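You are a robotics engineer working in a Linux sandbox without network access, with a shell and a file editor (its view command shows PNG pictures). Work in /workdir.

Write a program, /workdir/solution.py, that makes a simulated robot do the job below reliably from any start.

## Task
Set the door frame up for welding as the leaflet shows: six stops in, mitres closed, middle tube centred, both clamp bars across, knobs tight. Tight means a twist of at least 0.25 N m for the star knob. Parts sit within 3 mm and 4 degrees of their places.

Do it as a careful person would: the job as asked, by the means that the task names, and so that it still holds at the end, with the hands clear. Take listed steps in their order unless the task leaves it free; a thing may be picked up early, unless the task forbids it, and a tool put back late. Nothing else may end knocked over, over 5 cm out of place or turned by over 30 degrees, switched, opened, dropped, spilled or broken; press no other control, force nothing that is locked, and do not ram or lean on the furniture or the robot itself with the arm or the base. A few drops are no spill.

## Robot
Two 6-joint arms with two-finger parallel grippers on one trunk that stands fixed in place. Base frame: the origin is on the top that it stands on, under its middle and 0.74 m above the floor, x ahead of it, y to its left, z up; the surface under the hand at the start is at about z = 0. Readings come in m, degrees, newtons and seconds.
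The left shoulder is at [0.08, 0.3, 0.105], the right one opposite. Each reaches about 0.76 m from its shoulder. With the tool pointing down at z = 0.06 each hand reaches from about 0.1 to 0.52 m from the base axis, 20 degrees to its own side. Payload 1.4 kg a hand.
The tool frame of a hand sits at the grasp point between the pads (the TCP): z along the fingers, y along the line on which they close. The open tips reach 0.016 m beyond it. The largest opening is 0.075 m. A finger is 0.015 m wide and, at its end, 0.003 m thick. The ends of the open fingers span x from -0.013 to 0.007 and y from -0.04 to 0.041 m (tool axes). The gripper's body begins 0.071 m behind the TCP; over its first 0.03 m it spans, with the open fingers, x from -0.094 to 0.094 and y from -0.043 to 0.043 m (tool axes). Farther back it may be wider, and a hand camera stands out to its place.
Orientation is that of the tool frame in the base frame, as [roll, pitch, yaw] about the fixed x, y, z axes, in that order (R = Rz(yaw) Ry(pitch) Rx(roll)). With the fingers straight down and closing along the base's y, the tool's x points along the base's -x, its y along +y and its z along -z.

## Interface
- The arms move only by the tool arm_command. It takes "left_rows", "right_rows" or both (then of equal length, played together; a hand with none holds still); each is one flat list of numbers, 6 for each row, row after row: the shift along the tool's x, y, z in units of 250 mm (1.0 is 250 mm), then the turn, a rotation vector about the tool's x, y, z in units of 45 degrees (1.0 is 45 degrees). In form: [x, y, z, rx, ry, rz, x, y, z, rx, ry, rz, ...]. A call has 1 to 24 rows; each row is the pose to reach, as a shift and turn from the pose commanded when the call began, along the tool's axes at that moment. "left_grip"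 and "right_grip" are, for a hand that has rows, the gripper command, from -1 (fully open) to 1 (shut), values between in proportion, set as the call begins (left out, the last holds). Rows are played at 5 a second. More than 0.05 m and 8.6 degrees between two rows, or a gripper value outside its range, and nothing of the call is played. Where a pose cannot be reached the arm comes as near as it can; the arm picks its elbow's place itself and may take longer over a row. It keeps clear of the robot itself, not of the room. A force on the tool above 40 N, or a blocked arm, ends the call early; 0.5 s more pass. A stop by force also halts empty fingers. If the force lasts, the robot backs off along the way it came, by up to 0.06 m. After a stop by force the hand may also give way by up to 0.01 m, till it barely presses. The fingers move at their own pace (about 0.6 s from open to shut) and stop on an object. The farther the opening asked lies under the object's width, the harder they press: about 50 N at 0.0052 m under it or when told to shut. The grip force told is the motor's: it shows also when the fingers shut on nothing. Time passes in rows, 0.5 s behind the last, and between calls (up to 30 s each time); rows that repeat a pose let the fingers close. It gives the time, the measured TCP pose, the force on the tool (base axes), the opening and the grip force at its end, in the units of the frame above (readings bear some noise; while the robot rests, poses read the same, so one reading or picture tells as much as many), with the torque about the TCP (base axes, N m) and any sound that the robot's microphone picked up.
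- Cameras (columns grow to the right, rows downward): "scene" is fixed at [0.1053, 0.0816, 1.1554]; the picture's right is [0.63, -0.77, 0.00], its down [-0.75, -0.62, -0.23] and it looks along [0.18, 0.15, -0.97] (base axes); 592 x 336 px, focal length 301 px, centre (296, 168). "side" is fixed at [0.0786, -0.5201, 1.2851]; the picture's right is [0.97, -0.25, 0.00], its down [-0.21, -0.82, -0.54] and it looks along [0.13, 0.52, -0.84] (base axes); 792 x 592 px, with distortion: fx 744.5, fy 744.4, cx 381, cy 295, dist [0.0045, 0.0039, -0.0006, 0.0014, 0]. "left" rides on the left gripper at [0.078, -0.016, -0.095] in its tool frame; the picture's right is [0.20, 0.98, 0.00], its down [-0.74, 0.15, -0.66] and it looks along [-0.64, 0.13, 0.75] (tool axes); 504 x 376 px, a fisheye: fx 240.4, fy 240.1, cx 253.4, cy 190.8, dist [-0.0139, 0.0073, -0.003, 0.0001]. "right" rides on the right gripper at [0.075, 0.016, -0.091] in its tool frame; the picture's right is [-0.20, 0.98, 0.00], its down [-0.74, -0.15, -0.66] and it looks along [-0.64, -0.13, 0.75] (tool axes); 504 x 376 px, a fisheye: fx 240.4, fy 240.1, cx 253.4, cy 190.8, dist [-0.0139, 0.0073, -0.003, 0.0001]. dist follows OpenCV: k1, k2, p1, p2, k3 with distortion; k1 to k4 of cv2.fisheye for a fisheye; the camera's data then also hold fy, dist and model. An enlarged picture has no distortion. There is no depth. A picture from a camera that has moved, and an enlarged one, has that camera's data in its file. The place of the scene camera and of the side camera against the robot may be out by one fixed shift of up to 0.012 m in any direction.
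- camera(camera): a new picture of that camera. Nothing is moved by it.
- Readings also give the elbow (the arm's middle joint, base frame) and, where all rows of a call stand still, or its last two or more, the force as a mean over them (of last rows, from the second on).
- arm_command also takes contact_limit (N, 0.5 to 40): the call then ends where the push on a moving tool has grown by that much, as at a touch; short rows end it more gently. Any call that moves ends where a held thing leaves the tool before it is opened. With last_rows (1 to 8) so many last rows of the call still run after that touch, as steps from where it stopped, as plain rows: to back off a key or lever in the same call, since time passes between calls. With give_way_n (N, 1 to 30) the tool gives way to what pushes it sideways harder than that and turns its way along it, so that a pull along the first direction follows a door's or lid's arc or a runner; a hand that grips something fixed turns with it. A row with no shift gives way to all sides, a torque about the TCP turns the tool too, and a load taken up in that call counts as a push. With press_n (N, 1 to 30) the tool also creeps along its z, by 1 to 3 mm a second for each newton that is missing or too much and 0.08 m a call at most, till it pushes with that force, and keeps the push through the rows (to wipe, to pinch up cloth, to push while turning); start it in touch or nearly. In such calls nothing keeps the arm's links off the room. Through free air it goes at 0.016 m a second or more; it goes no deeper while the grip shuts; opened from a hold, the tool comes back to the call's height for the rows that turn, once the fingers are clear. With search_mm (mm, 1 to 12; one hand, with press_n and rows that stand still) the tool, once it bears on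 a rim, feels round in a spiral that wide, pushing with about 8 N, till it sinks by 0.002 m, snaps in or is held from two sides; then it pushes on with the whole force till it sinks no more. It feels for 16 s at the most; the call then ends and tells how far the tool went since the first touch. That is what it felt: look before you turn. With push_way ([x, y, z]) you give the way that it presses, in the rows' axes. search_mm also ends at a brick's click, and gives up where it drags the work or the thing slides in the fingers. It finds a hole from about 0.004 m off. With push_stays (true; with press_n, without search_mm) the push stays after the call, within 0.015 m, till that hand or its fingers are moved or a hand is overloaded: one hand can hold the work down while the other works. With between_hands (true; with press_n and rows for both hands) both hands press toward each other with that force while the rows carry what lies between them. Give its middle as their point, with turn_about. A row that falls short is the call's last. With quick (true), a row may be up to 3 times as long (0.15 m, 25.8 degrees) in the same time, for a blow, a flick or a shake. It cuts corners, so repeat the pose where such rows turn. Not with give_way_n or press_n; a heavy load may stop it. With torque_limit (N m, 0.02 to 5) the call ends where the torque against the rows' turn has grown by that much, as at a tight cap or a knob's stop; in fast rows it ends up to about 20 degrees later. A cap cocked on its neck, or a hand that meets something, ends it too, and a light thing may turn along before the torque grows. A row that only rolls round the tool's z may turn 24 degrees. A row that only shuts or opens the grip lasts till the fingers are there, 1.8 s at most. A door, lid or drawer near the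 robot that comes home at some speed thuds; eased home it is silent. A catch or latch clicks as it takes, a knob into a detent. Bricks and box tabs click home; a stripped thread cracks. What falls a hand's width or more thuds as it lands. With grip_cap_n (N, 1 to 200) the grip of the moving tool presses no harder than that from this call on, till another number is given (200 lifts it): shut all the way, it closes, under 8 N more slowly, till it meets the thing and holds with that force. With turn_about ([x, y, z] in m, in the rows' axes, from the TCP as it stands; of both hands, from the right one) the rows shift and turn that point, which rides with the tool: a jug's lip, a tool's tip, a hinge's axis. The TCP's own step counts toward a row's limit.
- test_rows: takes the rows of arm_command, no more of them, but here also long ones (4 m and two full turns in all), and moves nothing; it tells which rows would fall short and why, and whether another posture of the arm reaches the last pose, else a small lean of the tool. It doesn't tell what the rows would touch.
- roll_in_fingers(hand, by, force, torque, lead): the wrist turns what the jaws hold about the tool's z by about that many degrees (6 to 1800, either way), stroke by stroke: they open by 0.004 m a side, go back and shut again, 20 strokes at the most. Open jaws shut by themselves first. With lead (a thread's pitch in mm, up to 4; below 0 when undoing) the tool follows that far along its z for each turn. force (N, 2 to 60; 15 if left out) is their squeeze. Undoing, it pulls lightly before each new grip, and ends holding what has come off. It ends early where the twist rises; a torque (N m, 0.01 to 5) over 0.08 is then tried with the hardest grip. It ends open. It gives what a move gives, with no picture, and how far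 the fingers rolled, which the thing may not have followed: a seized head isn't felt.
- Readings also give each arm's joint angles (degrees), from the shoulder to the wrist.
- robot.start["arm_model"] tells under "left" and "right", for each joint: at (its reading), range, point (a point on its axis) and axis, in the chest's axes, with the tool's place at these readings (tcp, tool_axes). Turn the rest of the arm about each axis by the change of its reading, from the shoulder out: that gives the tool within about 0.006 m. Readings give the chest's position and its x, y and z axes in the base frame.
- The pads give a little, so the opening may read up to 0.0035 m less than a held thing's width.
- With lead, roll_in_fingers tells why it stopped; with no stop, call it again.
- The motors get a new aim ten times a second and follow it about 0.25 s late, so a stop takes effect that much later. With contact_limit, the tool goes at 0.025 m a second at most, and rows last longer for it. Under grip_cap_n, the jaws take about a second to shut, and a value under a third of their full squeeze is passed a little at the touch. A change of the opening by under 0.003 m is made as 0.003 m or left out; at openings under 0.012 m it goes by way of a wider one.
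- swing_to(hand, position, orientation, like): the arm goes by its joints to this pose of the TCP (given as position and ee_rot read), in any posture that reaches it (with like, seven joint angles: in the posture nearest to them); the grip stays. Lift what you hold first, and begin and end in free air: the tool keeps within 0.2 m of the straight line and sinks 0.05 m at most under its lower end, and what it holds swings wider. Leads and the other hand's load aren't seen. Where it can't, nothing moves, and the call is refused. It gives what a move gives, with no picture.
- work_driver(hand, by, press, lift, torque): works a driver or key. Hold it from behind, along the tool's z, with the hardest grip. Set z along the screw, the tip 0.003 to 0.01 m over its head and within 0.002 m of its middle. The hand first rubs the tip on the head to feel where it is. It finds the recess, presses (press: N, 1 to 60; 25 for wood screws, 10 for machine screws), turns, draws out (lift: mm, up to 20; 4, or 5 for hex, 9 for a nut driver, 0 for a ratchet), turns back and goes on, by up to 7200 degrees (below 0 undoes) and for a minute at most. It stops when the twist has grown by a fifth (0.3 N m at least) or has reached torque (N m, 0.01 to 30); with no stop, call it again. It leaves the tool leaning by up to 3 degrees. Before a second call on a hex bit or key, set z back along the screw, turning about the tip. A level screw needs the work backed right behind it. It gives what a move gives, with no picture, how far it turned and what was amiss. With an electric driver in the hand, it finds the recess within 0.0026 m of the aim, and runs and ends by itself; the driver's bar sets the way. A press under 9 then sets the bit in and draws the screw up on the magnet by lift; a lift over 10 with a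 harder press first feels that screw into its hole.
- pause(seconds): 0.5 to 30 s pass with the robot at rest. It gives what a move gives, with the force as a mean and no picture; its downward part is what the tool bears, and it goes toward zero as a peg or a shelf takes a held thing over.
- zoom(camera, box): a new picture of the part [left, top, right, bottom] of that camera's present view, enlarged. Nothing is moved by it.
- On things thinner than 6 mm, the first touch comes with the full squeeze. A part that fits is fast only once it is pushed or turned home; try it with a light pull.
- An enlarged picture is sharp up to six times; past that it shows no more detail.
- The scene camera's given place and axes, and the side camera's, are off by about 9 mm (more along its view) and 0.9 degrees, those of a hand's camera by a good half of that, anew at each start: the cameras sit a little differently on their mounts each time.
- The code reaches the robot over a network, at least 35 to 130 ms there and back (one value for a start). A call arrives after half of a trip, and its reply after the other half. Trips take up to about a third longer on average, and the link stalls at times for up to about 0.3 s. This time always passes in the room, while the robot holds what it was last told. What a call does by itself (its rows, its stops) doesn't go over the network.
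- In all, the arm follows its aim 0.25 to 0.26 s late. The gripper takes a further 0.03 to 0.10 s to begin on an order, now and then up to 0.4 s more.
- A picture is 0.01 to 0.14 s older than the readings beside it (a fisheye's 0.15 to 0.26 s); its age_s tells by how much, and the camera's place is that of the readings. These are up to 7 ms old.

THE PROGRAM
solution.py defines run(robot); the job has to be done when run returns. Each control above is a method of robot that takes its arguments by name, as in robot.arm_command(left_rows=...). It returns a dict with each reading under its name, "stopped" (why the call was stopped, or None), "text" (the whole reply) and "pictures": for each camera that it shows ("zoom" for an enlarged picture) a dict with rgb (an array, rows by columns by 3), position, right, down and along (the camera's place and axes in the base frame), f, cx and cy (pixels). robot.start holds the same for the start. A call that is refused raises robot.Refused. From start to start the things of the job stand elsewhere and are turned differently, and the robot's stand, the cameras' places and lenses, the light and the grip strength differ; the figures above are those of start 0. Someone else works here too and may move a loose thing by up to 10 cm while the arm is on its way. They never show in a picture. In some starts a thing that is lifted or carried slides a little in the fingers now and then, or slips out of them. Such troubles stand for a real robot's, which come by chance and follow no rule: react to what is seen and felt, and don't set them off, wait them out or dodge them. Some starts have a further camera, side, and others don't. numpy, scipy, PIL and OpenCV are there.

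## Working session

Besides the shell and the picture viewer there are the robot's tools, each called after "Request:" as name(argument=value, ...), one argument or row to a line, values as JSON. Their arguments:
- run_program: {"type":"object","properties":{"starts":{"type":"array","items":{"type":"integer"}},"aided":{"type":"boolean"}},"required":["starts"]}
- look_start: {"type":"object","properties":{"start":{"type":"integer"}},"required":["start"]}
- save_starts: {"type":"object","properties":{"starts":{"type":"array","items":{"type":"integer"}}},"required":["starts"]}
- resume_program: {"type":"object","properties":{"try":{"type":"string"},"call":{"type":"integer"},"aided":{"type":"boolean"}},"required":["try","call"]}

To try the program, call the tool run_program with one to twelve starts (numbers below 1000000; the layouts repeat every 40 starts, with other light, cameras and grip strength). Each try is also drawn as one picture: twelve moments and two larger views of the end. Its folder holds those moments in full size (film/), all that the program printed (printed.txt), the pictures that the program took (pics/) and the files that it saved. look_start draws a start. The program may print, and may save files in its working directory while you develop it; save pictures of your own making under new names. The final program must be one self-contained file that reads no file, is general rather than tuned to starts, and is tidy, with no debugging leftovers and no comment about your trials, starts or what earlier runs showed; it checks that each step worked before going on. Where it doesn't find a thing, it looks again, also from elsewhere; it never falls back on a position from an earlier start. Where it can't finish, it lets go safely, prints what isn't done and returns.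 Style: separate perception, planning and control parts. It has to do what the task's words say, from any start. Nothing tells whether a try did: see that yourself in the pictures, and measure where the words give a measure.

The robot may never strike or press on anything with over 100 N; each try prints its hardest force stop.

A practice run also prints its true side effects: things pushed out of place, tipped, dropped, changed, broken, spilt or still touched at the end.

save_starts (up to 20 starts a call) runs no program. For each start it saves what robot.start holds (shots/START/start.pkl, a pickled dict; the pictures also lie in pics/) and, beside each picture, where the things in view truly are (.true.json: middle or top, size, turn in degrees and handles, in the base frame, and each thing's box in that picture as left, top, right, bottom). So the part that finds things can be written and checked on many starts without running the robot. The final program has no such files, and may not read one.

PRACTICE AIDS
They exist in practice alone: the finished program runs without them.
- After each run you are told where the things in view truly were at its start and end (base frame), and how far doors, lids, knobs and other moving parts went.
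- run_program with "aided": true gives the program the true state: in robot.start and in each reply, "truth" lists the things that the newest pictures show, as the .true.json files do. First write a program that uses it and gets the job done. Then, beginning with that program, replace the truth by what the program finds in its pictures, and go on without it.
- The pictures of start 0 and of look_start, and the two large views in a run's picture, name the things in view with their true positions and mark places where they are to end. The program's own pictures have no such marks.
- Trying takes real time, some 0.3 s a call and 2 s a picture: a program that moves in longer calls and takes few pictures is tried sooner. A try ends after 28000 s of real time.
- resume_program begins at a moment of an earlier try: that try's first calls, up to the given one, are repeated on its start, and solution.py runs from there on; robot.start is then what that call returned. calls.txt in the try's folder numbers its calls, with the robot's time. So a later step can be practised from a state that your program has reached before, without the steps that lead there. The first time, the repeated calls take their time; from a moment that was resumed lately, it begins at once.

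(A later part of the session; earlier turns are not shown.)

```bash
cd /workdir && cat src/00_head.py src/05_shape.py src/10_things.py src/20_kin.py
```

```text
"""Sets a door frame up on a welding plate: stops, frame tubes, middle tube, clamp bars, knobs.

Lengths are in metres, joint angles in degrees, poses are 4 x 4 matrices in the base frame.
The parts of this file: geometry, models of the things and of the robot, perception,
planning, control, and the job that puts them to use.
"""
import collections
import contextlib
import functools
import itertools

import cv2
import numpy as np
from scipy.ndimage import grey_dilation
from scipy.optimize import linprog
from scipy.spatial import ConvexHull
from scipy.spatial.transform import Rotation

MM = 0.001
X, Y, Z = np.eye(3)


class Trouble(Exception):
    """A step did not work; the job looks again and tries anew."""


# ======================================================================================
# Geometry
# ======================================================================================

def pose(position=(0, 0, 0), rotation=np.eye(3)):
    """Pose, or stack of poses, from positions and rotation matrices."""
    position = np.asarray(position, float)
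    out = np.zeros(np.broadcast_shapes(position.shape[:-1], rotation.shape[:-2]) + (4, 4))
    out[..., :3, :3], out[..., :3, 3], out[..., 3, 3] = rotation, position, 1
    return out


def turn(axis, degrees):
    """Pose, or stack of poses, that turns about a unit axis through the origin."""
    angle = np.radians(np.asarray(degrees, float))[..., None, None]
    cross = np.cross(np.eye(3), axis)
    return pose(rotation=np.eye(3) + np.sin(angle) * cross + (1 - np.cos(angle)) * cross @ cross)


def inverse(T):
    back = np.swapaxes(T[..., :3, :3], -1, -2)
    return pose(-(back @ T[..., :3, 3:])[..., 0], back)


def apply(T, points):
    """Points (n x 3) carried by a pose, or by each of a stack of poses."""
    return points @ np.swapaxes(T[..., :3, :3], -1, -2) + T[..., None, :3, 3]


def small_move(step):
    """Pose from a shift and a rotation vector in radians."""
    return pose(step[:3], cv2.Rodrigues(np.array(step[3:6], float))[0])


def as_step(T):
    """Shift and rotation vector of a pose, or of a stack of poses."""
    return np.concatenate([T[..., :3, 3], Rotation.from_matrix(T[..., :3, :3]).as_rotvec()], -1)


def raised(T, height):
    return pose(np.multiply.outer(height, Z)) @ T


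def norm(vectors):
    return np.linalg.norm(vectors, axis=-1)


def unit(vectors):
    return vectors / (norm(vectors)[..., None] + 1e-12)


def heading(vector):
    return np.degrees(np.arctan2(vector[..., 1], vector[..., 0]))


def angle_between(a, b):
    return np.degrees(np.arccos(np.clip((unit(a) * unit(b)).sum(-1), -1, 1)))


def nearest(points, others):
    """For each point the nearest of the others, seen from above, and its distance."""
    distance = norm(points[:, None, :2] - others[:, :2])
    return distance.argmin(1), distance.min(1)


def ring(radius, count=32):
    angle = np.arange(count) * 2 * np.pi / count
    return radius * np.stack([np.cos(angle), np.sin(angle)], 1)


def at_height(outline, z):
    outline = np.asarray(outline, float)
    return np.concatenate([outline, np.full(outline.shape[:-1] + (1,), z)], -1)


def lattice(*ranges):
    """All combinations of the given values, one to a row."""
    return np.stack(np.meshgrid(*ranges, indexing='ij'), -1).reshape(-1, len(ranges)).astype(float)


def oblong(x_from, x_to, y_from, y_to):
    return np.array([[x_from, y_from], [x_to, y_from], [x_to, y_to], [x_from, y_to]], float)


class Solid:
    """The convex hull of some points."""

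    def __init__(self, points):
        hull = ConvexHull(points.reshape(-1, 3))
        self.corners, self.triangles = hull.points[hull.vertices], hull.points[hull.simplices]
        self.low, self.high = hull.min_bound, hull.max_bound
        box = np.c_[np.r_[-np.eye(3), np.eye(3)], np.r_[self.low, -self.high]]
        self.planes = np.unique(np.r_[hull.equations, box].round(6), axis=0)

    def distance(self, points):
        """How far points lie outside, at least; negative inside."""
        return (points @ self.planes[:, :3].T + self.planes[:, 3]).max(-1)

    def crossing(self, points, ways):
        """How far along rays from points enter and leave it; a ray that leaves first misses it."""
        outside = points @ self.planes[:, :3].T + self.planes[:, 3]
        slope = ways @ self.planes[:, :3].T + 1e-9
        return np.where(slope < 0, -outside / slope, 0).max(1), np.where(slope > 0, -outside / slope, 1e3).min(1)

    def hides(self, eye, points):
        """Whether the sight lines to the points cut through more than the skin."""
        enter, leave = self.crossing(points, unit(eye - points))
        return np.minimum(leave, norm(eye - points)) - enter > 2.5 * MM


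def loft(*levels):
    """Outlines (anticlockwise; clockwise for a hole), each with its height, in millimetres."""
    return np.array([at_height(outline, z) for outline, z in levels]) * MM


def edge_marks(rings):
    """Marks along the edges of a loft: for each its place, its direction and the two faces' normals."""
    following = np.roll(rings, -1, 1)
    sides = unit(np.cross(following[:-1] - rings[1:], following[1:] - rings[:-1]))
    caps = unit(np.cross(rings, following).sum(1))[[0, -1]]
    caps *= np.sign(caps @ (rings[-1] - rings[0]).mean(0))[:, None] * [[-1], [1]]
    faces = np.concatenate([[0 * sides[0] + caps[0]], sides, [0 * sides[0] + caps[1]]])
    level_edges = np.stack([rings, following, faces[:-1], faces[1:]], 2)
    upright_edges = np.stack([rings[:-1], rings[1:], np.roll(sides, 1, 1), sides], 2)
    marks = []
    for start, end, one, other in np.concatenate([level_edges, upright_edges]).reshape(-1, 4, 3):
        count = max(int(1.6 * (norm(end - start) / (2 * MM)) ** 0.7), 1)
        marks += [[start + (end - start) * (i + 0.5) / count, unit(end - start), one, other] for i in range(count)]
    return np.array(marks)


class Shape:
    """A rigid thing made of lofts, with holes that only show as edges."""

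    def __init__(self, *lofts, holes=()):
        self.solids, self.lofts = [Solid(rings) for rings in lofts], [*lofts, *holes]
        self.corners = np.concatenate([solid.corners for solid in self.solids])
        self.reach = norm(self.corners).max()

    def marks(self):
        return np.concatenate([edge_marks(rings) for rings in self.lofts])

    def skin(self):
        """Points all over the surface, about 6 mm apart."""
        points = [self.corners]
        for triangle in np.concatenate([solid.triangles for solid in self.solids]):
            count = int(norm(triangle - np.roll(triangle, 1, 0)).max() / (4 * MM)) + 1
            shares = lattice(range(count + 1), range(count + 1)) / count
            shares = shares[shares.sum(1) <= 1]
            points.append(triangle[0] + shares @ (triangle[1:] - triangle[0]))
        points = np.concatenate(points)
        return np.r_[self.corners, points[np.unique((points / (6 * MM)).round(), axis=0, return_index=True)[1]]]

    def edges_seen_from(self, eye):
        """The marks on outlines and on sharp creases that face an eye."""
        facing = (self.marks[:, 2:] * unit(eye - self.marks[:, :1])).sum(-1)
        outline = facing.prod(1) < 0
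        crease = (facing > 0.15).all(1) & (angle_between(self.marks[:, 2], self.marks[:, 3]) > 35)
        return self.marks[outline | crease, :2]


class Body:
    """A shape at a pose."""

    def __init__(self, shape, at):
        self.shape, self.pose = shape, at

    @property
    def position(self):
        return self.pose[:3, 3]

    @property
    def corners(self):
        return apply(self.pose, self.shape.corners)

    @property
    def bottom(self):
        return self.corners[:, 2].min()

    def may_hide(self, eye, other):
        line = other.position - eye
        closest = eye + line * np.clip((self.position - eye) @ line / (line @ line), 0, 1)
        return norm(closest - self.position) < self.shape.reach + other.shape.reach

    def hides(self, eye, points):
        local = apply(inverse(self.pose), np.r_[[eye], points])
        return np.any([solid.hides(local[0], local[1:]) for solid in self.shape.solids], 0)

    def top_over(self, points):
        """The height of its top at the places of some points; 0 beside it."""
        local = apply(inverse(self.pose), points * [1, 1, 0])
        crossings = [solid.crossing(local, self.pose[2, :3]) for solid in self.shape.solids]
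        return np.max([np.where(leave > enter, leave, 0) for enter, leave in crossings], 0)

    def distance(self, points, limit):
        """How far points lie outside, up to a limit."""
        local = apply(inverse(self.pose), points)
        out = np.full(len(points), limit)
        for solid in self.shape.solids:
            near = ((local > solid.low - limit) & (local < solid.high + limit)).all(1)
            out[near] = np.minimum(out[near], solid.distance(local[near]))
        return out


# ======================================================================================
# Models of the things
# ======================================================================================

def block(x_from, x_to, y_from, y_to, z_from, z_to):
    outline = oblong(x_from, x_to, y_from, y_to)
    return loft((outline, z_from), (outline, z_to))


def lathe(*profile, at=(0, 0), count=32):
    """A round loft from radii, each with its height."""
    return loft(*((ring(radius, count) + at, z) for radius, z in profile))


def bore(*profile, at=(0, 0)):
    return lathe(*profile, at=at, count=16)[:, ::-1]


def tube(length, mitre, rounding=2, wall=1):
    """A square tube with rounded corners along x; its long side faces +y."""
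    def ends(section):
        half = length / 2 - mitre * (10 - section[:, 0]) / 20
        return np.array([np.c_[-half, section], np.c_[half, section]]) * MM

    square, arcs = oblong(-1, 1, -1, 1), np.roll(ring(rounding, 8), 4, 0)
    outside = [(10 - rounding) * corner + arcs[(2 * i + j) % 8] for i, corner in enumerate(square) for j in range(3)]
    return Shape(ends(np.array(outside)), holes=[ends((10 - wall) * square[::-1])])


def star_knob():
    star = ring(1, 48) * (17.8 + 2.2 * np.cos(np.arange(48) * np.pi / 4))[:, None]
    return Shape(lathe((9, -14.5), (9, 1.5)), loft((star, 1.5), (star, 13.2), (0.93 * star, 14.5)))


# The plate's frame lies in the middle of its top: x from row 1 to row 4, y from column F to A.
PLATE_TOP = 0.024
HOLE_NAMES = [column + row for column in 'ABCDEF' for row in '1234']
HOLES = at_height(lattice(2.5 - np.arange(6), np.arange(4) - 1.5)[:, ::-1] * 0.05, 0)
STUDS, STUD_TOP = np.array([[0, 0.05, 0], [0, -0.05, 0]]), 0.0445
PLATE = Shape(block(-105, 105, -155, 155, -17, 0), block(-100, 100, -169, 169, -24, -17),
              holes=[bore((8.1, -17), (8.1, -1), (9.1, 0), at=hole[:2] / MM) for hole in HOLES])
STUD = Shape(lathe((3.8, 0), (3.8, 43.5), (3, STUD_TOP / MM), count=16))
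RACK_TOP = 0.023
RACK_HOLES = at_height(lattice([-0.024, 0.024], [-0.045, 0, 0.045]), 0)
RACK = Shape(block(-42, 42, -64, 64, -19, 0), block(-42, 42, -76, 76, -23, -19),
             holes=[bore((8.5, -15), (8.5, 0), at=hole[:2] / MM) for hole in RACK_HOLES])
# The leaflet's frame lies in the middle of its board's lower edge, x pointing under the board.
LEAFLET = Shape(loft((oblong(0, 140, -210, 210), 0), (oblong(132, 140, -210, 210), 265)),
                loft((oblong(100, 193, -150, 150), 0), (oblong(100, 140, -150, 150), 230)))
WALL = Shape(block(0, 20, -1000, 1000, 0, 125))

STOP_SHAPE = Shape(lathe((6.5, -20.5), (8, -19), (8, -5.5)), lathe((12, -5.5), (12, 18), (9.5, 20.5)))
BAR_SHAPE = Shape(block(-60, 60, -12, 12, -6, 6), holes=[bore((5.75, -6), (4.75, -5), (4.75, 5), (5.75, 6))])
TOOL_DOWN = turn(Y, 180)


def spins(count):
    return turn(Z, np.arange(count) * 360 / count)


def resting(shape, tilt):
    """The pose of a shape that rests on the level 0 with a given tilt."""
    return raised(tilt, -Body(shape, tilt).bottom)


class Kind:
    """What is known of one kind of loose part, given in millimetres. Its frame lies in its middle, z up as it is used.

    patch   length and width of its coloured patch seen from above
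    rests   the ways it can lie, each with the turns to try when it is looked for; the usual way first
    twins   how many turns about its z leave its look the same
    sides   the turns about its z at which the jaws can take it, each with its width there
    leans   the angles by which the tool may lean about the line on which the jaws close
    alongs  where along its x it may be gripped
    height  where on its z it is gripped
    backs   how far the pads may stay short of that point
    stages  its way into its seat: shifts along its y, each with a height
    slack   how closely it has to keep to that way below the first stage
    leeway  how far its ends may lie from their places
    press   how far a finger pushes it on along its y, against its stops, once it is let go
    stroke  by how many degrees the tool has to be able to turn it in its seat
    """
    PAD = 8 * MM                            # from the TCP on to the middle of the pads' ends
    EYE = np.array([0.078, 0, -0.095])      # about where a hand's camera sits; its view ends just beyond it in x

    def __init__(self, name, shape, colour, *, patch, rests, twins, sides, leans, backs, stages, slack, leeway,
                 alongs=(0,), height=0, press=0, stroke=0):
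        self.name, self.shape, self.colour, self.patch = name, shape, colour, np.array(patch) * MM
        self.rests = [(resting(shape, tilt), np.array(turns)) for tilt, turns in rests]
        self.long = patch[0] > patch[1]
        self.rolls = self.long and len(rests) > 1       # it can lie on a wrong one of its long faces
        self.twins, self.press, self.stroke = spins(twins), press * MM, stroke
        self.stages, self.slack, self.leeway = np.insert(stages, 0, 0, 1) * MM, slack * MM, leeway * MM
        self.grasps, self.widths, self.costs = self._grasps(sides, leans, alongs, height, backs)

    def _grasps(self, sides, leans, alongs, height, backs):
        """Poses of the tool in its frame, with the jaws' width and the cost of each."""
        ways = [(0, yaw, width, back) for yaw, width in sides for back in backs]
        if self.rolls:
            thickness = np.ptp(self.shape.corners[:, 2]) / MM
            ways += [(roll, yaw, thickness, 8) for yaw, _ in sides for roll in (-90, 90)]
        way, lean, along = lattice(range(len(ways)), leans, alongs).T
        roll, yaw, width, back = np.array(ways, float)[way.astype(int)].T
        grasps = (pose((np.outer(along, X) + height * Z) * MM) @ turn(X, roll) @ turn(Z, yaw) @ TOOL_DOWN
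                  @ turn(Y, lean) @ pose(-np.outer(self.PAD + back * MM, Z)))
        seen = apply(inverse(grasps), self.shape.corners) - self.EYE
        out_of_view = np.clip(heading(seen[..., ::-2]).max(1) - 5, 0, 15)
        costs = (along / 35) ** 2 + (out_of_view / 12) ** 2 + 0.1 * (back - min(backs) + abs(width - sides[0][1]))
        return grasps, width * MM, costs


KNOB_STROKE, KNOB_PROBE = 120, 6    # degrees of one stroke, and of the further turn that feels whether it is tight
KNOB_OPENING = 0.054                # the jaws turn back round the star at this opening
UPRIGHT, ALL_ROUND = np.eye(4), range(0, 360, 30)
BOTH_WAYS, LEANS = ((0, 20), (180, 20)), (-30, -20, -10, 0, 10, 20, 30, 38, 45)
MITRED_RESTS = ((UPRIGHT, (0, 180)), (turn(X, -90), (0,)), (turn(X, 90), (0,)))
STOP = Kind(
    'stop', STOP_SHAPE, 'brass', patch=(24, 24), twins=24,
    rests=((UPRIGHT, (0,)), (turn(Y, 90), ALL_ROUND), (turn(Y, 180), (0,))),
    sides=((0, 24),), leans=range(-180, 180, 5), height=6.5, backs=(0, 3),
    stages=((0, 17), (0, -4)), slack=4, leeway=2)
LONG_TUBE = Kind(
    'long tube', tube(224, 20), 'steel', patch=(204, 20), twins=1, rests=MITRED_RESTS,
    sides=BOTH_WAYS, leans=LEANS, alongs=(-50, -38, -25, 0, 25, 38, 50), backs=(1, 5),
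    stages=((-2, 29), (-1.5, 9), (-0.5, 1.5)), slack=0.5, leeway=1.2, press=4)
SHORT_TUBE = Kind(
    'short tube', tube(124, 20), 'steel', patch=(104, 20), twins=1, rests=MITRED_RESTS,
    sides=BOTH_WAYS, leans=LEANS, alongs=range(-36, 37, 12), backs=(1, 5),
    stages=((0.9, 29), (1.2, 22), (1.2, 15), (1.2, 8), (0, 1.5)), slack=0.6, leeway=1.5)
MIDDLE_TUBE = Kind(
    'middle tube', tube(84, 0), 'steel', patch=(84, 20), twins=2, rests=((UPRIGHT, (0,)),),
    sides=((0, 20),), leans=LEANS, alongs=range(-30, 31, 10), backs=(1, 5),
    stages=((0, 23), (0, 15), (0, 1.5)), slack=0.9, leeway=1.7)
BAR = Kind(
    'clamp bar', BAR_SHAPE, 'red', patch=(120, 24), twins=2, rests=((UPRIGHT, (0,)), (turn(X, 90), (0,))),
    sides=((0, 24),), leans=LEANS, alongs=range(-45, 46, 15), backs=(4.5, 7.5),
    stages=((0, 27), (0, 15), (0, 1)), slack=3, leeway=2.2)
KNOB = Kind(
    'star knob', star_knob(), 'dark', patch=(34, 34), twins=6,
    rests=((UPRIGHT, (0, 20, 40)), *((turn(Y, tilt) @ turn(Z, 30), ALL_ROUND) for tilt in (61, 90)),
           (turn(Y, 180), (0, 20, 40))),
    sides=((0, 36), (30, 40)), leans=range(-180, 180, 10), height=8, backs=(0, 3),
    stages=((0, 15), (0, 4)), slack=4, leeway=3, stroke=KNOB_STROKE + KNOB_PROBE)


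def seat(x, y, z, yaw=0):
    return pose(np.array([x, y, z]) * MM) @ turn(Z, yaw)


# The leaflet's steps in their order: each kind with its seats in the plate's frame.
STEPS = (
    (STOP, {name: pose(HOLES[HOLE_NAMES.index(name)] + 5.5 * MM * Z) for name in ('B1', 'E1', 'F2', 'A3', 'B4', 'E4')}),
    (LONG_TUBE, {'row 4': seat(52.9, 0, 10, -90), 'row 1': seat(-52.9, 0, 10, 90)}),
    (SHORT_TUBE, {'column A': seat(0, 101.7, 10), 'column F': seat(0, -101.7, 10, 180)}),
    (MIDDLE_TUBE, {'the middle': seat(0, 0, 10)}),
    (BAR, {'the left stud': seat(0, 50, 26), 'the right stud': seat(0, -50, 26)}),
    (KNOB, {'the left stud': seat(0, 50, 46.5), 'the right stud': seat(0, -50, 46.5)}),
)
KINDS = [kind for kind, _ in STEPS]


# ======================================================================================
# Model of the robot
# ======================================================================================

HANDS = {'left': -1, 'right': 1}            # the arms are mirror images
SHOULDER_OUT, SHOULDER_UP = 0.02, 0.105
UPPER_ARM, FOREARM, WRIST = 0.26403, 0.25224, 0.074
ELBOW_BEND = 13.762
WRIST_TO_TCP = np.array([0.044, 0, 0.1663])
JOINT_MIN = np.array([-148, -88, 2, -88, 2, -118.0])
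JOINT_MAX = np.array([173, 118, 175, 88, 178, 118.0])
TUCKED = np.array([0, 10, 78, 80, 90, 0.0])
PARKED = np.array([-143, 32, 50, 85, 90, 0.0])
SEARCH_POSTURES = np.array([[azimuth, shoulder, 92 - shoulder, 86, 90, 0.0]
                            for shoulder, way in ((-25, 1), (10, -1), (32, 1))
                            for azimuth in range(-90, 121, 30)[::way]])
FULL_OPENING = 0.075
# In millimetres: a height along the tool's z, the finger's back edge in x and its thickness there.
FINGER_PROFILE = ((-66, -98, 30), (-55, -98, 27), (-42, -66, 21), (-13, -33, 8), (16, -7, 3))
FINGER_FRONT = 7


def arm_foot(hand):
    return np.array([0.06, -0.3 * HANDS[hand], 0])


def arm_points(hand, q):
    """Shoulder, elbow, wrist and wrist roll joint for joint angles q."""
    azimuth = np.radians(HANDS[hand] * q[..., 0])
    out = np.stack([np.cos(azimuth), np.sin(azimuth), 0 * azimuth], -1)
    points = [arm_foot(hand) + SHOULDER_OUT * out + SHOULDER_UP * Z]
    pitches = np.radians(np.cumsum(q[..., 1:4], -1) - [0, ELBOW_BEND, 0])
    for i, length in enumerate((UPPER_ARM, FOREARM, WRIST)):
        pitch = pitches[..., i, None]
        points.append(points[-1] + length * (np.sin(pitch) * out + np.cos(pitch) * Z))
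    return points


def tool_pose(hand, q):
    side = HANDS[hand]
    axes = (turn(Z, side * q[..., 0]) @ turn(Y, q[..., 1:4].sum(-1))
            @ turn(X, side * (q[..., 4] - 90)) @ turn(Z, side * q[..., 5]))
    return pose(arm_points(hand, q)[-1]) @ axes @ pose(WRIST_TO_TCP)


def joint_angles(hand, T):
    """Joint angles with the elbow up for tool poses T; not a number where out of reach."""
    side = HANDS[hand]
    wrist = T[..., :3, 3] - T[..., :3, :3] @ WRIST_TO_TCP - arm_foot(hand) - SHOULDER_UP * Z
    azimuth = heading(wrist)
    M = turn(Z, -azimuth) @ T
    pitch = np.arctan2(M[..., 0, 2], M[..., 2, 2]) % (2 * np.pi)
    out = norm(wrist[..., :2]) - SHOULDER_OUT - WRIST * np.sin(pitch)
    up = wrist[..., 2] - WRIST * np.cos(pitch)
    cosine = (out ** 2 + up ** 2 - UPPER_ARM ** 2 - FOREARM ** 2) / (2 * UPPER_ARM * FOREARM)
    bend = np.arccos(np.where(abs(cosine) < 1, cosine, np.nan))
    shoulder = np.degrees(np.arctan2(out, up) - np.arctan2(FOREARM * np.sin(bend), UPPER_ARM + FOREARM * cosine))
    elbow = np.degrees(bend) + ELBOW_BEND
    sideways = np.degrees(np.arcsin(np.clip(M[..., 1, 2], -1, 1)))
    roll = np.degrees(np.arctan2(M[..., 1, 0], M[..., 1, 1]))
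    return np.stack([side * azimuth, shoulder, elbow, np.degrees(pitch) - shoulder - elbow,
                     90 - side * sideways, side * roll], -1)


def joint_room(q, bend=14):
    """Degrees left to the nearest joint limit or to the elbow's least bend; negative if out of reach."""
    low = np.maximum(JOINT_MIN, [-180, -30, ELBOW_BEND + bend, -180, 0, -180])
    return np.nan_to_num(np.minimum(q - low, JOINT_MAX - q).min(-1), nan=-99)


@functools.lru_cache(maxsize=64)
def finger_shape(opening):
    """The fingers at an opening in whole millimetres, in the tool frame."""
    half = opening / 2
    finger = loft(*((oblong(back, FINGER_FRONT, half, half + thickness), z) for z, back, thickness in FINGER_PROFILE))
    return Shape(*(one[i:i + 2] for one in (finger, finger * [1, -1, 1]) for i in range(len(finger) - 1)))


@functools.lru_cache(maxsize=64)
def hand_shape(hand, opening):
    """The fingers, the gripper's body and the camera."""
    rail, side = opening / 2 + 30, 16 * HANDS[hand]
    return Shape(*finger_shape(opening).lofts, block(-98, 7, -rail, rail, -71, -65), block(-95, 5, -47, 47, -92, -71),
                 lathe((31, -200), (31, -92), at=(-44, 0), count=12), block(0, 72, -12, 12, -128, -104),
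                 block(68, 104, side - 18, side + 18, -127, -91))


def trunk_shape(hand, q):
    lofts = [block(-36, 36, -100, 100, 0, 6), lathe((45, 0), (50, 150), count=12)]
    if q is not None:
        joints = np.array(arm_points(hand, np.array(q))) - arm_foot(hand)
        ball = lathe((35, -45), (52, 0), (35, 45), count=8)
        lofts += [np.concatenate([one + ball, other + ball]) for one, other in zip(joints, joints[1:])]
    return Shape(*lofts)


class ArmModel:
    """Where an arm and its camera truly are at given joint readings."""

    def __init__(self, hand, mount, permits):
        self.hand = hand
        self.permits = permits          # tells whether the robot lets the arm go through some postures
        self.zero = np.zeros(6)         # true minus read joint angles
        self.foot = np.eye(4)           # how far the arm as a whole is out
        self.mount = mount              # the camera in the tool frame
        self.fix = np.eye(4)            # a correction from sight that holds for nearby postures

    def tool(self, q):
        return self.fix @ self.foot @ tool_pose(self.hand, q + self.zero)

    def solve(self, tool):
        return joint_angles(self.hand, inverse(self.fix @ self.foot) @ tool) - self.zero

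    def links(self, q):
        """Points along the middle of the arm from the elbow on."""
        _, elbow, wrist, roll = arm_points(self.hand, q + self.zero)
        line = np.concatenate([np.linspace(elbow, wrist, 7, axis=-2), np.linspace(wrist, roll, 3, axis=-2)], -2)
        return apply(self.foot, line)

    def jacobian(self, q, point):
        """Shift (m) and turn (degrees) of a point that rides with the tool, per degree of each joint."""
        moved = self.tool(q + 0.01 * np.eye(6)) @ inverse(self.tool(q))
        shift = apply(moved, point[None])[:, 0] - point
        return np.concatenate([shift, np.degrees(as_step(moved)[:, 3:])], 1).T / 0.01

    def trunk(self, q=None):
        """The arm's base, and with joint angles its links, as a body."""
        return Body(trunk_shape(self.hand, None if q is None else tuple(q)), self.foot @ pose(arm_foot(self.hand)))


def trunks(models, away=None):
    """The parked arms as bodies; of an arm that is away, only the base."""
    return [model.trunk(None if hand == away else PARKED) for hand, model in models.items()]


POLE = Body(Shape(lathe((55, 0), (55, 45), count=12), lathe((40, 45), (40, 105), at=(-5, 0), count=12),
                  loft((ring(28, 12) - [10, 0], 105), (ring(28, 12) - [150, 0], 550))), np.eye(4))
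```

```bash
cd /workdir && cat src/25_world.py src/30_view.py src/31_fit.py src/32_plate.py
```

```text
# ======================================================================================
# Model of the workplace
# ======================================================================================

class Part(Body):
    """A loose part; seat names its place on the plate once it is there."""

    def __init__(self, kind, at):
        super().__init__(kind.shape, at)
        self.kind, self.seat = kind, None

    @property
    def perched(self):
        """Whether it lies on something else than the table."""
        corners = self.corners
        low = corners[corners[:, 2] < 3 * MM] - self.position
        return not len(low) or (low @ unit(low.mean(0) * [1, 1, 0])).min() > 0.02

    @property
    def rolled(self):
        """Whether it lies on a wrong one of its long faces."""
        return self.kind.rolls and abs(self.pose[2, 1]) > 0.7


def misfit(kind, at, seat):
    """How far the worse end of a part lies from its place in a seat, in the best of its twin poses."""
    ends = np.outer([-1, 1], X) * (kind.patch[0] - kind.patch[1]) / 2 + 5 * MM * Z
    return norm(apply(at @ kind.twins, ends) - apply(seat, ends)).max(1).min()


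class World:
    """What has been found on the table so far."""

    def __init__(self, plate):
        self.plate = Body(PLATE, plate)
        self.rack, self.leaflet, self.wall = None, None, None
        self.table = plate[:2, 3] + oblong(-0.25, 0.25, -0.45, 0.45)    # an outline
        self.parts = []
        self.settings = collections.Counter()   # how often each kind was set down in each of its seats
        self.tight = set()                      # the seats whose knobs are tight
        self.failures = []                      # hands, each with a tool pose that came to nothing
        self.empty_places = []                  # where parts were seen that a hand did not find or could not take
        self.sought = set()                     # the kinds of which the hands' cameras found no more

    @property
    def studs(self):
        return [Body(STUD, self.plate.pose @ pose(at)) for at in STUDS]

    def bodies(self, without=None):
        known = [self.plate, *self.studs, self.rack, self.leaflet, self.wall, POLE, *self.parts]
        return [body for body in known if body is not None and body is not without]

    def of_kind(self, kind):
        return [part for part in self.parts if part.kind is kind]

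    def loose(self, kind=None):
        return [part for part in self.parts if not part.seat and kind in (None, part.kind)]

    def open_seats(self, kind):
        taken = [part.seat for part in self.of_kind(kind)]
        return {name: at for name, at in dict(STEPS)[kind].items() if name not in taken}

    @property
    def due(self):
        """The kind whose turn it is; None once all seats are taken."""
        return next(filter(self.open_seats, KINDS), None)

    def seat_pose(self, kind, name):
        return self.plate.pose @ dict(STEPS)[kind][name]

    def dismiss(self, part, doubts=1):
        """Forgets a part. A place that has been doubted twice is left to the hands' cameras."""
        self.parts.remove(part)
        self.empty_places += [part.position] * doubts

    def is_dismissed(self, part):
        return sum(norm(part.position - place) < 0.01 for place in self.empty_places) >= 2

    def misfit(self, part):
        return misfit(part.kind, part.pose, self.seat_pose(part.kind, part.seat))

    def is_over_plate(self, part):
        return self.plate.top_over(part.corners).max() > 0.8 * PLATE_TOP

    def ground_under(self, points):
        """The height of what a part could lie on at the places of some points."""
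        middle, drilled = points.mean(0), [(self.plate, HOLES), (self.rack, RACK_HOLES)]
        ground = np.zeros(len(points))
        for body, holes in drilled + [(part, None) for part in self.parts]:
            if body is not None and norm(body.position - middle) < body.shape.reach + norm(points - middle).max():
                solid = holes is None or nearest(points, apply(body.pose, holes))[1] > 8 * MM
                ground = np.maximum(ground, body.top_over(points) * solid)
        return ground

    def laid_down(self, shape, at):
        """How a shape comes to rest when it is lowered from a level pose; what it barely touches does not hold it."""
        levers = shape.skin @ at[:3, :3].T
        ground = np.min([self.ground_under(at[:3, 3] + levers + shift) for shift in at_height(ring(2.5 * MM, 4), 0)], 0)
        needed = ground - levers[:, 2]
        height, slope = needed.max(), np.zeros(2)
        if np.ptp(ground) > 3 * MM:
            lifts = np.c_[np.ones(len(levers)), levers[:, :2]]
            lowest = linprog([1, 0, 0], -lifts, -needed, bounds=[(0, 1), (-0.7, 0.7), (-0.7, 0.7)]).x
            if lowest[0] < height - 2 * MM:
                height, slope = lowest[0], lowest[1:]
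        tilt = turn(unit(np.cross([*slope, 0], Z)), np.degrees(np.arctan(norm(slope))))
        return pose([*at[:2, 3], height], tilt[:3, :3] @ at[:3, :3])

    def room_on_table(self, point):
        return cv2.pointPolygonTest(self.table.astype(np.float32), (float(point[0]), float(point[1])), True)


def clearance(points, bodies, limit=0.02):
    """How far points lie from the nearest body, up to a limit."""
    flat = points.reshape(-1, 3)
    low, high, out = flat.min(0) - limit, flat.max(0) + limit, np.full(len(flat), limit)
    for body in bodies:
        corners = body.corners
        if (corners.max(0) > low).all() and (corners.min(0) < high).all():
            out = np.minimum(out, body.distance(flat, limit))
    return out.reshape(points.shape[:-1])


# ======================================================================================
# Perception
# ======================================================================================

class View:
    """A picture with its camera. The pose's x is the picture's right, y its down, z its view."""

    def __init__(self, picture, camera=None):
        self.picture, self.rgb = picture, picture['rgb']
        axes = np.stack([picture['right'], picture['down'], picture['along']], 1)
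        self.given = pose(picture['position'], Rotation.from_matrix(axes).as_matrix())
        self.camera = self.given if camera is None else camera
        self.focal = np.array([picture['f'], picture.get('fy', picture['f'])])
        self.centre = np.array([picture['cx'], picture['cy']]) - 0.5
        self.size = np.array(self.rgb.shape[1::-1])
        self.fisheye = picture['dist'] if picture.get('model') == 'fisheye' else None

    @property
    def eye(self):
        return self.camera[:3, 3]

    def tones(self):
        """Brightness and two colour differences, against the picture's usual brightness."""
        rgb = cv2.GaussianBlur(self.rgb.astype(np.float32), (0, 0), 0.8) / (np.median(self.rgb) + 10)
        return (rgb @ np.array([[1, 3, 2], [1, -3, 2], [1, 0, -4]]) / 3).astype(np.float32)

    def _bend(self, angle):
        return np.polyval(np.r_[self.fisheye[::-1], 1], angle ** 2)

    def pixels(self, points):
        local = (points - self.eye) @ self.camera[:3, :3]
        if self.fisheye is None:
            flat = local[..., :2] / np.maximum(local[..., 2:], 1e-3)
        else:
            angle = np.arctan2(norm(local[..., :2]), local[..., 2])
            flat = unit(local[..., :2]) * (angle * self._bend(angle))[..., None]
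        return self.centre + self.focal * flat

    def rays(self, pixels):
        """The directions in which pixels look."""
        flat = (np.asarray(pixels, float) - self.centre) / self.focal
        if self.fisheye is None:
            return unit(at_height(flat, 1)) @ self.camera[:3, :3].T
        angle = norm(flat)
        for _ in range(3):
            angle = norm(flat) / self._bend(angle)
        local = np.concatenate([unit(flat) * np.sin(angle)[..., None], np.cos(angle)[..., None]], -1)
        return local @ self.camera[:3, :3].T

    def on_level(self, pixels, z):
        """Where the pixels' rays meet the level z."""
        rays = self.rays(pixels)
        return self.eye + rays * ((z - self.eye[2]) / np.minimum(rays[..., 2:], -1e-3))

    def shows(self, pixels, border=2):
        return ((pixels >= border) & (pixels <= self.size - 1 - border)).all(-1)

    def pixel_size(self, points):
        return norm(points - self.eye) / self.focal[0]


def sample(image, pixels):
    """Image values at pixels (rows x columns x 2)."""
    pixels = pixels.astype(np.float32)
    return cv2.remap(image, pixels[..., 0], pixels[..., 1], cv2.INTER_LINEAR, borderMode=cv2.BORDER_REPLICATE)


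def robust_solve(misses, spread, scale, rounds):
    """Gauss-Newton fit of unknowns with given spreads that plays down misses over scale.

    The function misses sets the unknowns as it goes. Returns its last result.
    """
    spread = np.asarray(spread, float)
    x, left = np.zeros(len(spread)), misses(0 * spread)
    for index in range(rounds):
        if index < 4:
            J = np.stack([misses(x + step) - left for step in np.diag(spread * 1e-3)], 1) * 1e3
        weight = 1 / (1 + (left / (scale * (20 if index == 0 else 1))) ** 2)
        stiffness = J.T @ (J * weight[:, None]) + np.eye(len(x))
        x = x - spread * np.linalg.solve(stiffness, J.T @ (weight * left) + x / spread)
        left = misses(x)
    return left


def stitch(whole, tiles, scale):
    """One large picture from enlarged tiles of a camera's picture, evened out in brightness."""
    size = np.array(whole['rgb'].shape[1::-1]) * scale
    big = dict(whole, f=whole['f'] * scale, cx=whole['cx'] * scale, cy=whole['cy'] * scale)
    coarse = cv2.resize(whole['rgb'], tuple(size))
    big['rgb'] = coarse.copy()
    for tile in tiles:
        ratio = big['f'] / tile['f']
        move = np.array([[ratio, 0, big['cx'] - 0.5 - ratio * (tile['cx'] - 0.5)],
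                         [0, ratio, big['cy'] - 0.5 - ratio * (tile['cy'] - 0.5)]])
        placed = cv2.warpAffine(tile['rgb'], move, tuple(size), borderMode=cv2.BORDER_REPLICATE)
        mask = np.ones(tile['rgb'].shape[:2], np.uint8)
        covered = cv2.warpAffine(mask, move, tuple(size), flags=cv2.INTER_NEAREST) > 0
        gain = coarse[covered].mean(0) / placed[covered].mean(0)
        big['rgb'][covered] = np.minimum(placed[covered] * gain, 255)
    return big


# ---- fitting shapes to edges

def visible_marks(body, view, others):
    """Places and directions of the body's edge marks that a view should show."""
    marks = body.shape.edges_seen_from(apply(inverse(body.pose), view.eye[None])[0])
    points, ways = apply(body.pose, marks[:, 0]), marks[:, 1] @ body.pose[:3, :3].T
    keep = view.shows(view.pixels(points), 4)
    for other in [body, *others]:
        if keep.any() and other.may_hide(view.eye, body):
            keep[keep] = ~other.hides(view.eye, points[keep])
    return points[keep], ways[keep]


def unhidden(body, views, others):
    """The share of a body's edges in the views that other bodies leave free."""
    free, whole = (sum(len(visible_marks(body, view, some)[0]) for view in views) for some in (others, ()))
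    return free / max(whole, 1)


def edges_across(view, points, ways, reach):
    """Looks for edges on lines across marks. Returns the lines' directions, and offsets and strengths along them."""
    pixels = view.pixels(points)
    along = unit(view.pixels(points + 0.1 * MM * ways) - pixels)
    across = along[:, ::-1] * [1, -1]
    offsets = np.arange(-reach - 1.0, reach + 2)
    lines = pixels[:, None] + offsets[:, None] * across[:, None]
    left, middle, right = (sample(view.tones, lines + side * along[:, None]) for side in (-1.5, 0, 1.5))
    slope = norm(np.gradient(left + middle + right, axis=1)) / 3
    before, here, after = slope[:, :-2], slope[:, 1:-1], slope[:, 2:]
    clean = np.maximum(here - norm(right - left)[:, 1:-1] / 3, 0)
    strength = clean ** 2 / (clean ** 2 + 0.025 ** 2) * (here > before) * (here >= after) * view.shows(lines[:, 1:-1])
    exact = offsets[1:-1] + np.clip(0.5 * (before - after) / np.minimum(before + after - 2 * here, -1e-9), -0.5, 0.5)
    return across, exact, strength


def fit_body(body, views, spread, others=(), axes=np.eye(3), searches=1):
    """Moves a body until its edges lie on those in the views.

    spread holds how far it may be out (m and degrees) along and about the given axes. Without
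    searches it only snaps to edges near by. Returns the pose and the share of marks that found an edge.
    """
    spread = np.r_[spread[:3], np.radians(spread[3:])]
    frame = pose(body.position, axes)
    start = inverse(frame) @ body.pose

    def placed(x):
        return frame @ small_move(x * spread) @ start

    def measure(x, wide=False):
        """Edges on lines across the marks, and how the marks shift along these lines with the unknowns."""
        moved = Body(body.shape, placed(x))
        seen = [(view, *visible_marks(moved, view, others)) for view in views]
        seen = [entry for entry in seen if len(entry[1])]
        if sum(len(points) for _, points, _ in seen) < 12:
            raise Trouble('too little shows')
        nudged = np.array([placed(x + step) for step in 0.01 * np.eye(6)]) @ inverse(moved.pose)
        shifts = np.concatenate([view.pixels(apply(nudged, points)) - view.pixels(points)
                                 for view, points, _ in seen], 1) / 0.01
        swing = np.median(np.sqrt((shifts ** 2).sum((0, 2)) / 2))
        reach = int(np.clip(3.5 * swing, 8, 120)) if wide else 8
        across, offsets, strength = map(np.concatenate, zip(*(edges_across(*entry, reach) for entry in seen)))
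        J = (shifts * across).sum(-1).T
        return J, worth_of_marks(J), offsets, strength, swing

    def refined(x):
        for blurs in ((3, 2, 1.5), (1.5, 1.2, 1, 1)):
            x, share = snap(x, blurs, *measure(x)[:4])
        return x, share

    try:
        guesses = [np.zeros(6)]
        if searches:
            guesses = best_guesses(searches, *measure(guesses[0], wide=True))
        x, share = max(map(refined, guesses), key=lambda fit: fit[1] - 0.004 * fit[0] @ fit[0])
    except Trouble:
        return body.pose, 0.0
    return placed(x), share


def worth_of_marks(J):
    """Weights that let the few marks at a long thing's ends count against the many along its sides."""
    worth = np.ones(len(J))
    for _ in range(2):
        leverage = (J @ np.linalg.inv(J.T @ (J * worth[:, None]) + 30 * np.eye(6)) * J).sum(1)
        worth = np.clip(leverage / (leverage.mean() + 1e-12), 0.25, 4)
    return worth / worth.mean()


def best_guesses(searches, J, worth, offsets, strength, swing):
    """Random searches, narrowing in, for unlike moves that lay many marks on edges."""
    rng, reach = np.random.default_rng(0), offsets.shape[1] // 2
    few = np.searchsorted(np.cumsum(worth), (np.arange(250) + 0.5) * worth.sum() / 250)
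    J, strength, found = J[few], strength[few], []
    scatters = (1.3, 0.45, 0.15, 0.05)
    nearness = []
    for scatter in scatters:
        blur = max(0.22 * scatter * swing, 1.2)
        steps = np.arange(-int(2 * blur), int(2 * blur) + 1)
        nearness.append(grey_dilation(strength, structure=-(steps[None] / (2 * blur)) ** 2))
    for _ in range(searches):
        guesses = np.zeros((1, 6))
        for count, scatter, near in zip((4000, 1500, 1000, 600), scatters, nearness):
            parents = guesses[rng.integers(len(guesses), size=count)]
            guesses = np.r_[guesses, parents + scatter * rng.normal(size=(count, 6))]
            places = np.clip((guesses @ J.T).round().astype(int) + reach, 0, 2 * reach)
            score = near[np.arange(len(J)), places].mean(1) - 0.004 * (guesses ** 2).sum(1)
            for earlier in found:
                score -= 0.3 * (abs((guesses - earlier) @ J.T).mean(1) < 2)
            guesses = guesses[np.argsort(-score)[:count // 60]]
        found.append(guesses[0])
    return found


def snap(x, blurs, J, worth, offsets, strength):
    """Pulls the marks to edges near by, by least squares. Returns the unknowns and the share of marks on an edge."""
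    step = np.zeros(6)
    for blur in np.repeat(blurs, 3):
        pull = strength * np.exp(-0.5 * ((offsets - (J @ step)[:, None]) / blur) ** 2)
        total = pull.sum(1)
        weight = worth * total / (total + 0.3) / (blur ** 2 * 4)
        aim = (pull * offsets).sum(1) / (total + 1e-9)
        step = np.linalg.solve(J.T @ (J * weight[:, None]) + np.eye(6), J.T @ (weight * aim) - x)
    return x + step, (worth * (strength * (abs(offsets - (J @ step)[:, None]) < 1.5)).max(1)).mean()


# ---- the plate and the rack

def dark_spots(view, z):
    """Pixels at the middles of dark round spots that have the size of a plate hole on the level z."""
    light = cv2.GaussianBlur(view.rgb.max(2).astype(np.float32), (0, 0), 0.8)
    span = int(0.03 * view.focal[0] / max(view.eye[2] - z, 0.1)) | 1
    around = cv2.morphologyEx(light, cv2.MORPH_CLOSE, np.ones((span, span), np.uint8))
    outlines, _ = cv2.findContours((light < 0.55 * around).astype(np.uint8), cv2.RETR_LIST, cv2.CHAIN_APPROX_NONE)
    spots = []
    for outline in (o[:, 0] for o in outlines if len(o) >= 10):
        points = view.on_level(outline, z)
        middle = (points.min(0) + points.max(0)) / 2
        radius = norm(points - middle)
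        if 4.5 * MM < radius.mean() < 11 * MM and radius.std() < 0.17 * radius.mean() and view.shows(outline).all():
            spots.append(view.pixels(middle))
    return np.array(spots).reshape(-1, 2)


def find_holes(points, holes):
    """The pose at which most of a pattern of holes falls on the points, or None. Its x points away from the robot."""
    gaps, best, found = points[:, None] - points, 0.6 * len(holes), None
    for i, j in np.argwhere(abs(norm(gaps) - norm(holes[1] - holes[0])) < 2.5 * MM)[:60]:
        for quarter in (0, 90):
            yaw = (heading(gaps[i, j]) + quarter + 90) % 180 - 90
            for place in pose(points[i]) @ turn(Z, yaw) @ pose(-holes):
                score = np.maximum(1 - (nearest(apply(place, holes), points)[1] / (9 * MM)) ** 4, 0).sum()
                if score > best:
                    best, found = score, place
    return found


def find_drilled(view, shape, holes, level, others=()):
    """The plate or the rack, found by its holes and fitted by its edges; None if it does not show."""
    points = view.on_level(dark_spots(view, level), level)
    place = find_holes(points[clearance(points - MM * Z, others) > 0] if len(points) else points, holes)
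    if place is None:
        return None
    place, share = fit_body(Body(shape, place), [view], [3 * MM, 3 * MM, 0, 0, 0, 1.5], others)
    return Body(shape, place) if share > 0.35 else None


def align_on_plate(views, world, shift, swing, others=(), searches=0):
    """Corrects the views' common camera by the plate's edges. Returns the correction and the share of edges found."""
    place, share = fit_body(world.plate, views, [shift] * 3 + [swing] * 3,
                            [*world.bodies(world.plate), *others], searches=searches)
    fix = world.plate.pose @ inverse(place)
    for view in views:
        view.camera = fix @ view.camera
    return fix, share


def match_holes(view, plate, error):
    """Turns and shifts a hand camera until the holes that it sees, out by up to an error, fit the plate.

    Returns how many holes fit.
    """
    spots, start, holes = dark_spots(view, PLATE_TOP), view.camera, apply(plate, HOLES)
    points = view.on_level(spots, PLATE_TOP)
    near = nearest(points, holes)[1] < 0.75 * error
    spots, points = spots[near], points[near]
    best, found, count = 7, start, 0
    for seed in np.argsort(norm(points - view.eye))[:3]:
        for hole in holes[norm(holes - points[seed]) < error]:
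            camera = view.camera = pose(hole - points[seed]) @ start
            for reach, tolerance in ((0.08, 0.016), (0.13, 0.012), (0.5, 0.008), (0.5, 0.004)):
                seen = view.on_level(spots, PLATE_TOP)
                index, distance = nearest(seen, holes)
                good = (distance < tolerance) & (norm(seen - hole) < reach)

                def misses(x):
                    view.camera = camera @ small_move(x)
                    return (view.pixels(holes[index[good]]) - spots[good]).ravel()

                robust_solve(misses, [0.01] * 3 + [0.06] * 3, 3, rounds=3)
                camera = view.camera
            score = good.sum() - 20 * norm(camera[:3, 3] - start[:3, 3])
            if score > best:
                best, found, count = score, camera, good.sum()
    view.camera = found
    return count


def calibrate(model, sightings, rest):
    """Fits an arm's joint zeros, its foot and its camera's mount to where its camera was seen to be.

    A sighting holds joint angles and the camera's pose. The TCP is taken to be nearly
    as read at the joint angles rest. Returns the usual miss, in spreads.
    """
    q, cameras = map(np.array, zip(*sightings))
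    mount = model.mount

    def misses(x):
        model.zero, model.foot, model.mount = x[:6], pose(x[6:9]), mount @ small_move(x[9:])
        errors = as_step(inverse(model.tool(q) @ model.mount) @ cameras) / np.repeat([0.8 * MM, np.radians(0.2)], 3)
        return np.r_[errors.ravel(), (model.tool(rest) - tool_pose(model.hand, rest))[:3, 3] / 0.015]

    spread = [1, 0.7, 0.8, 2.5, 2, 2] + [0.015] * 3 + [3.5 * MM] * 3 + [np.radians(0.4)] * 3
    return np.median(abs(robust_solve(misses, spread, 2.5, rounds=12)))
```

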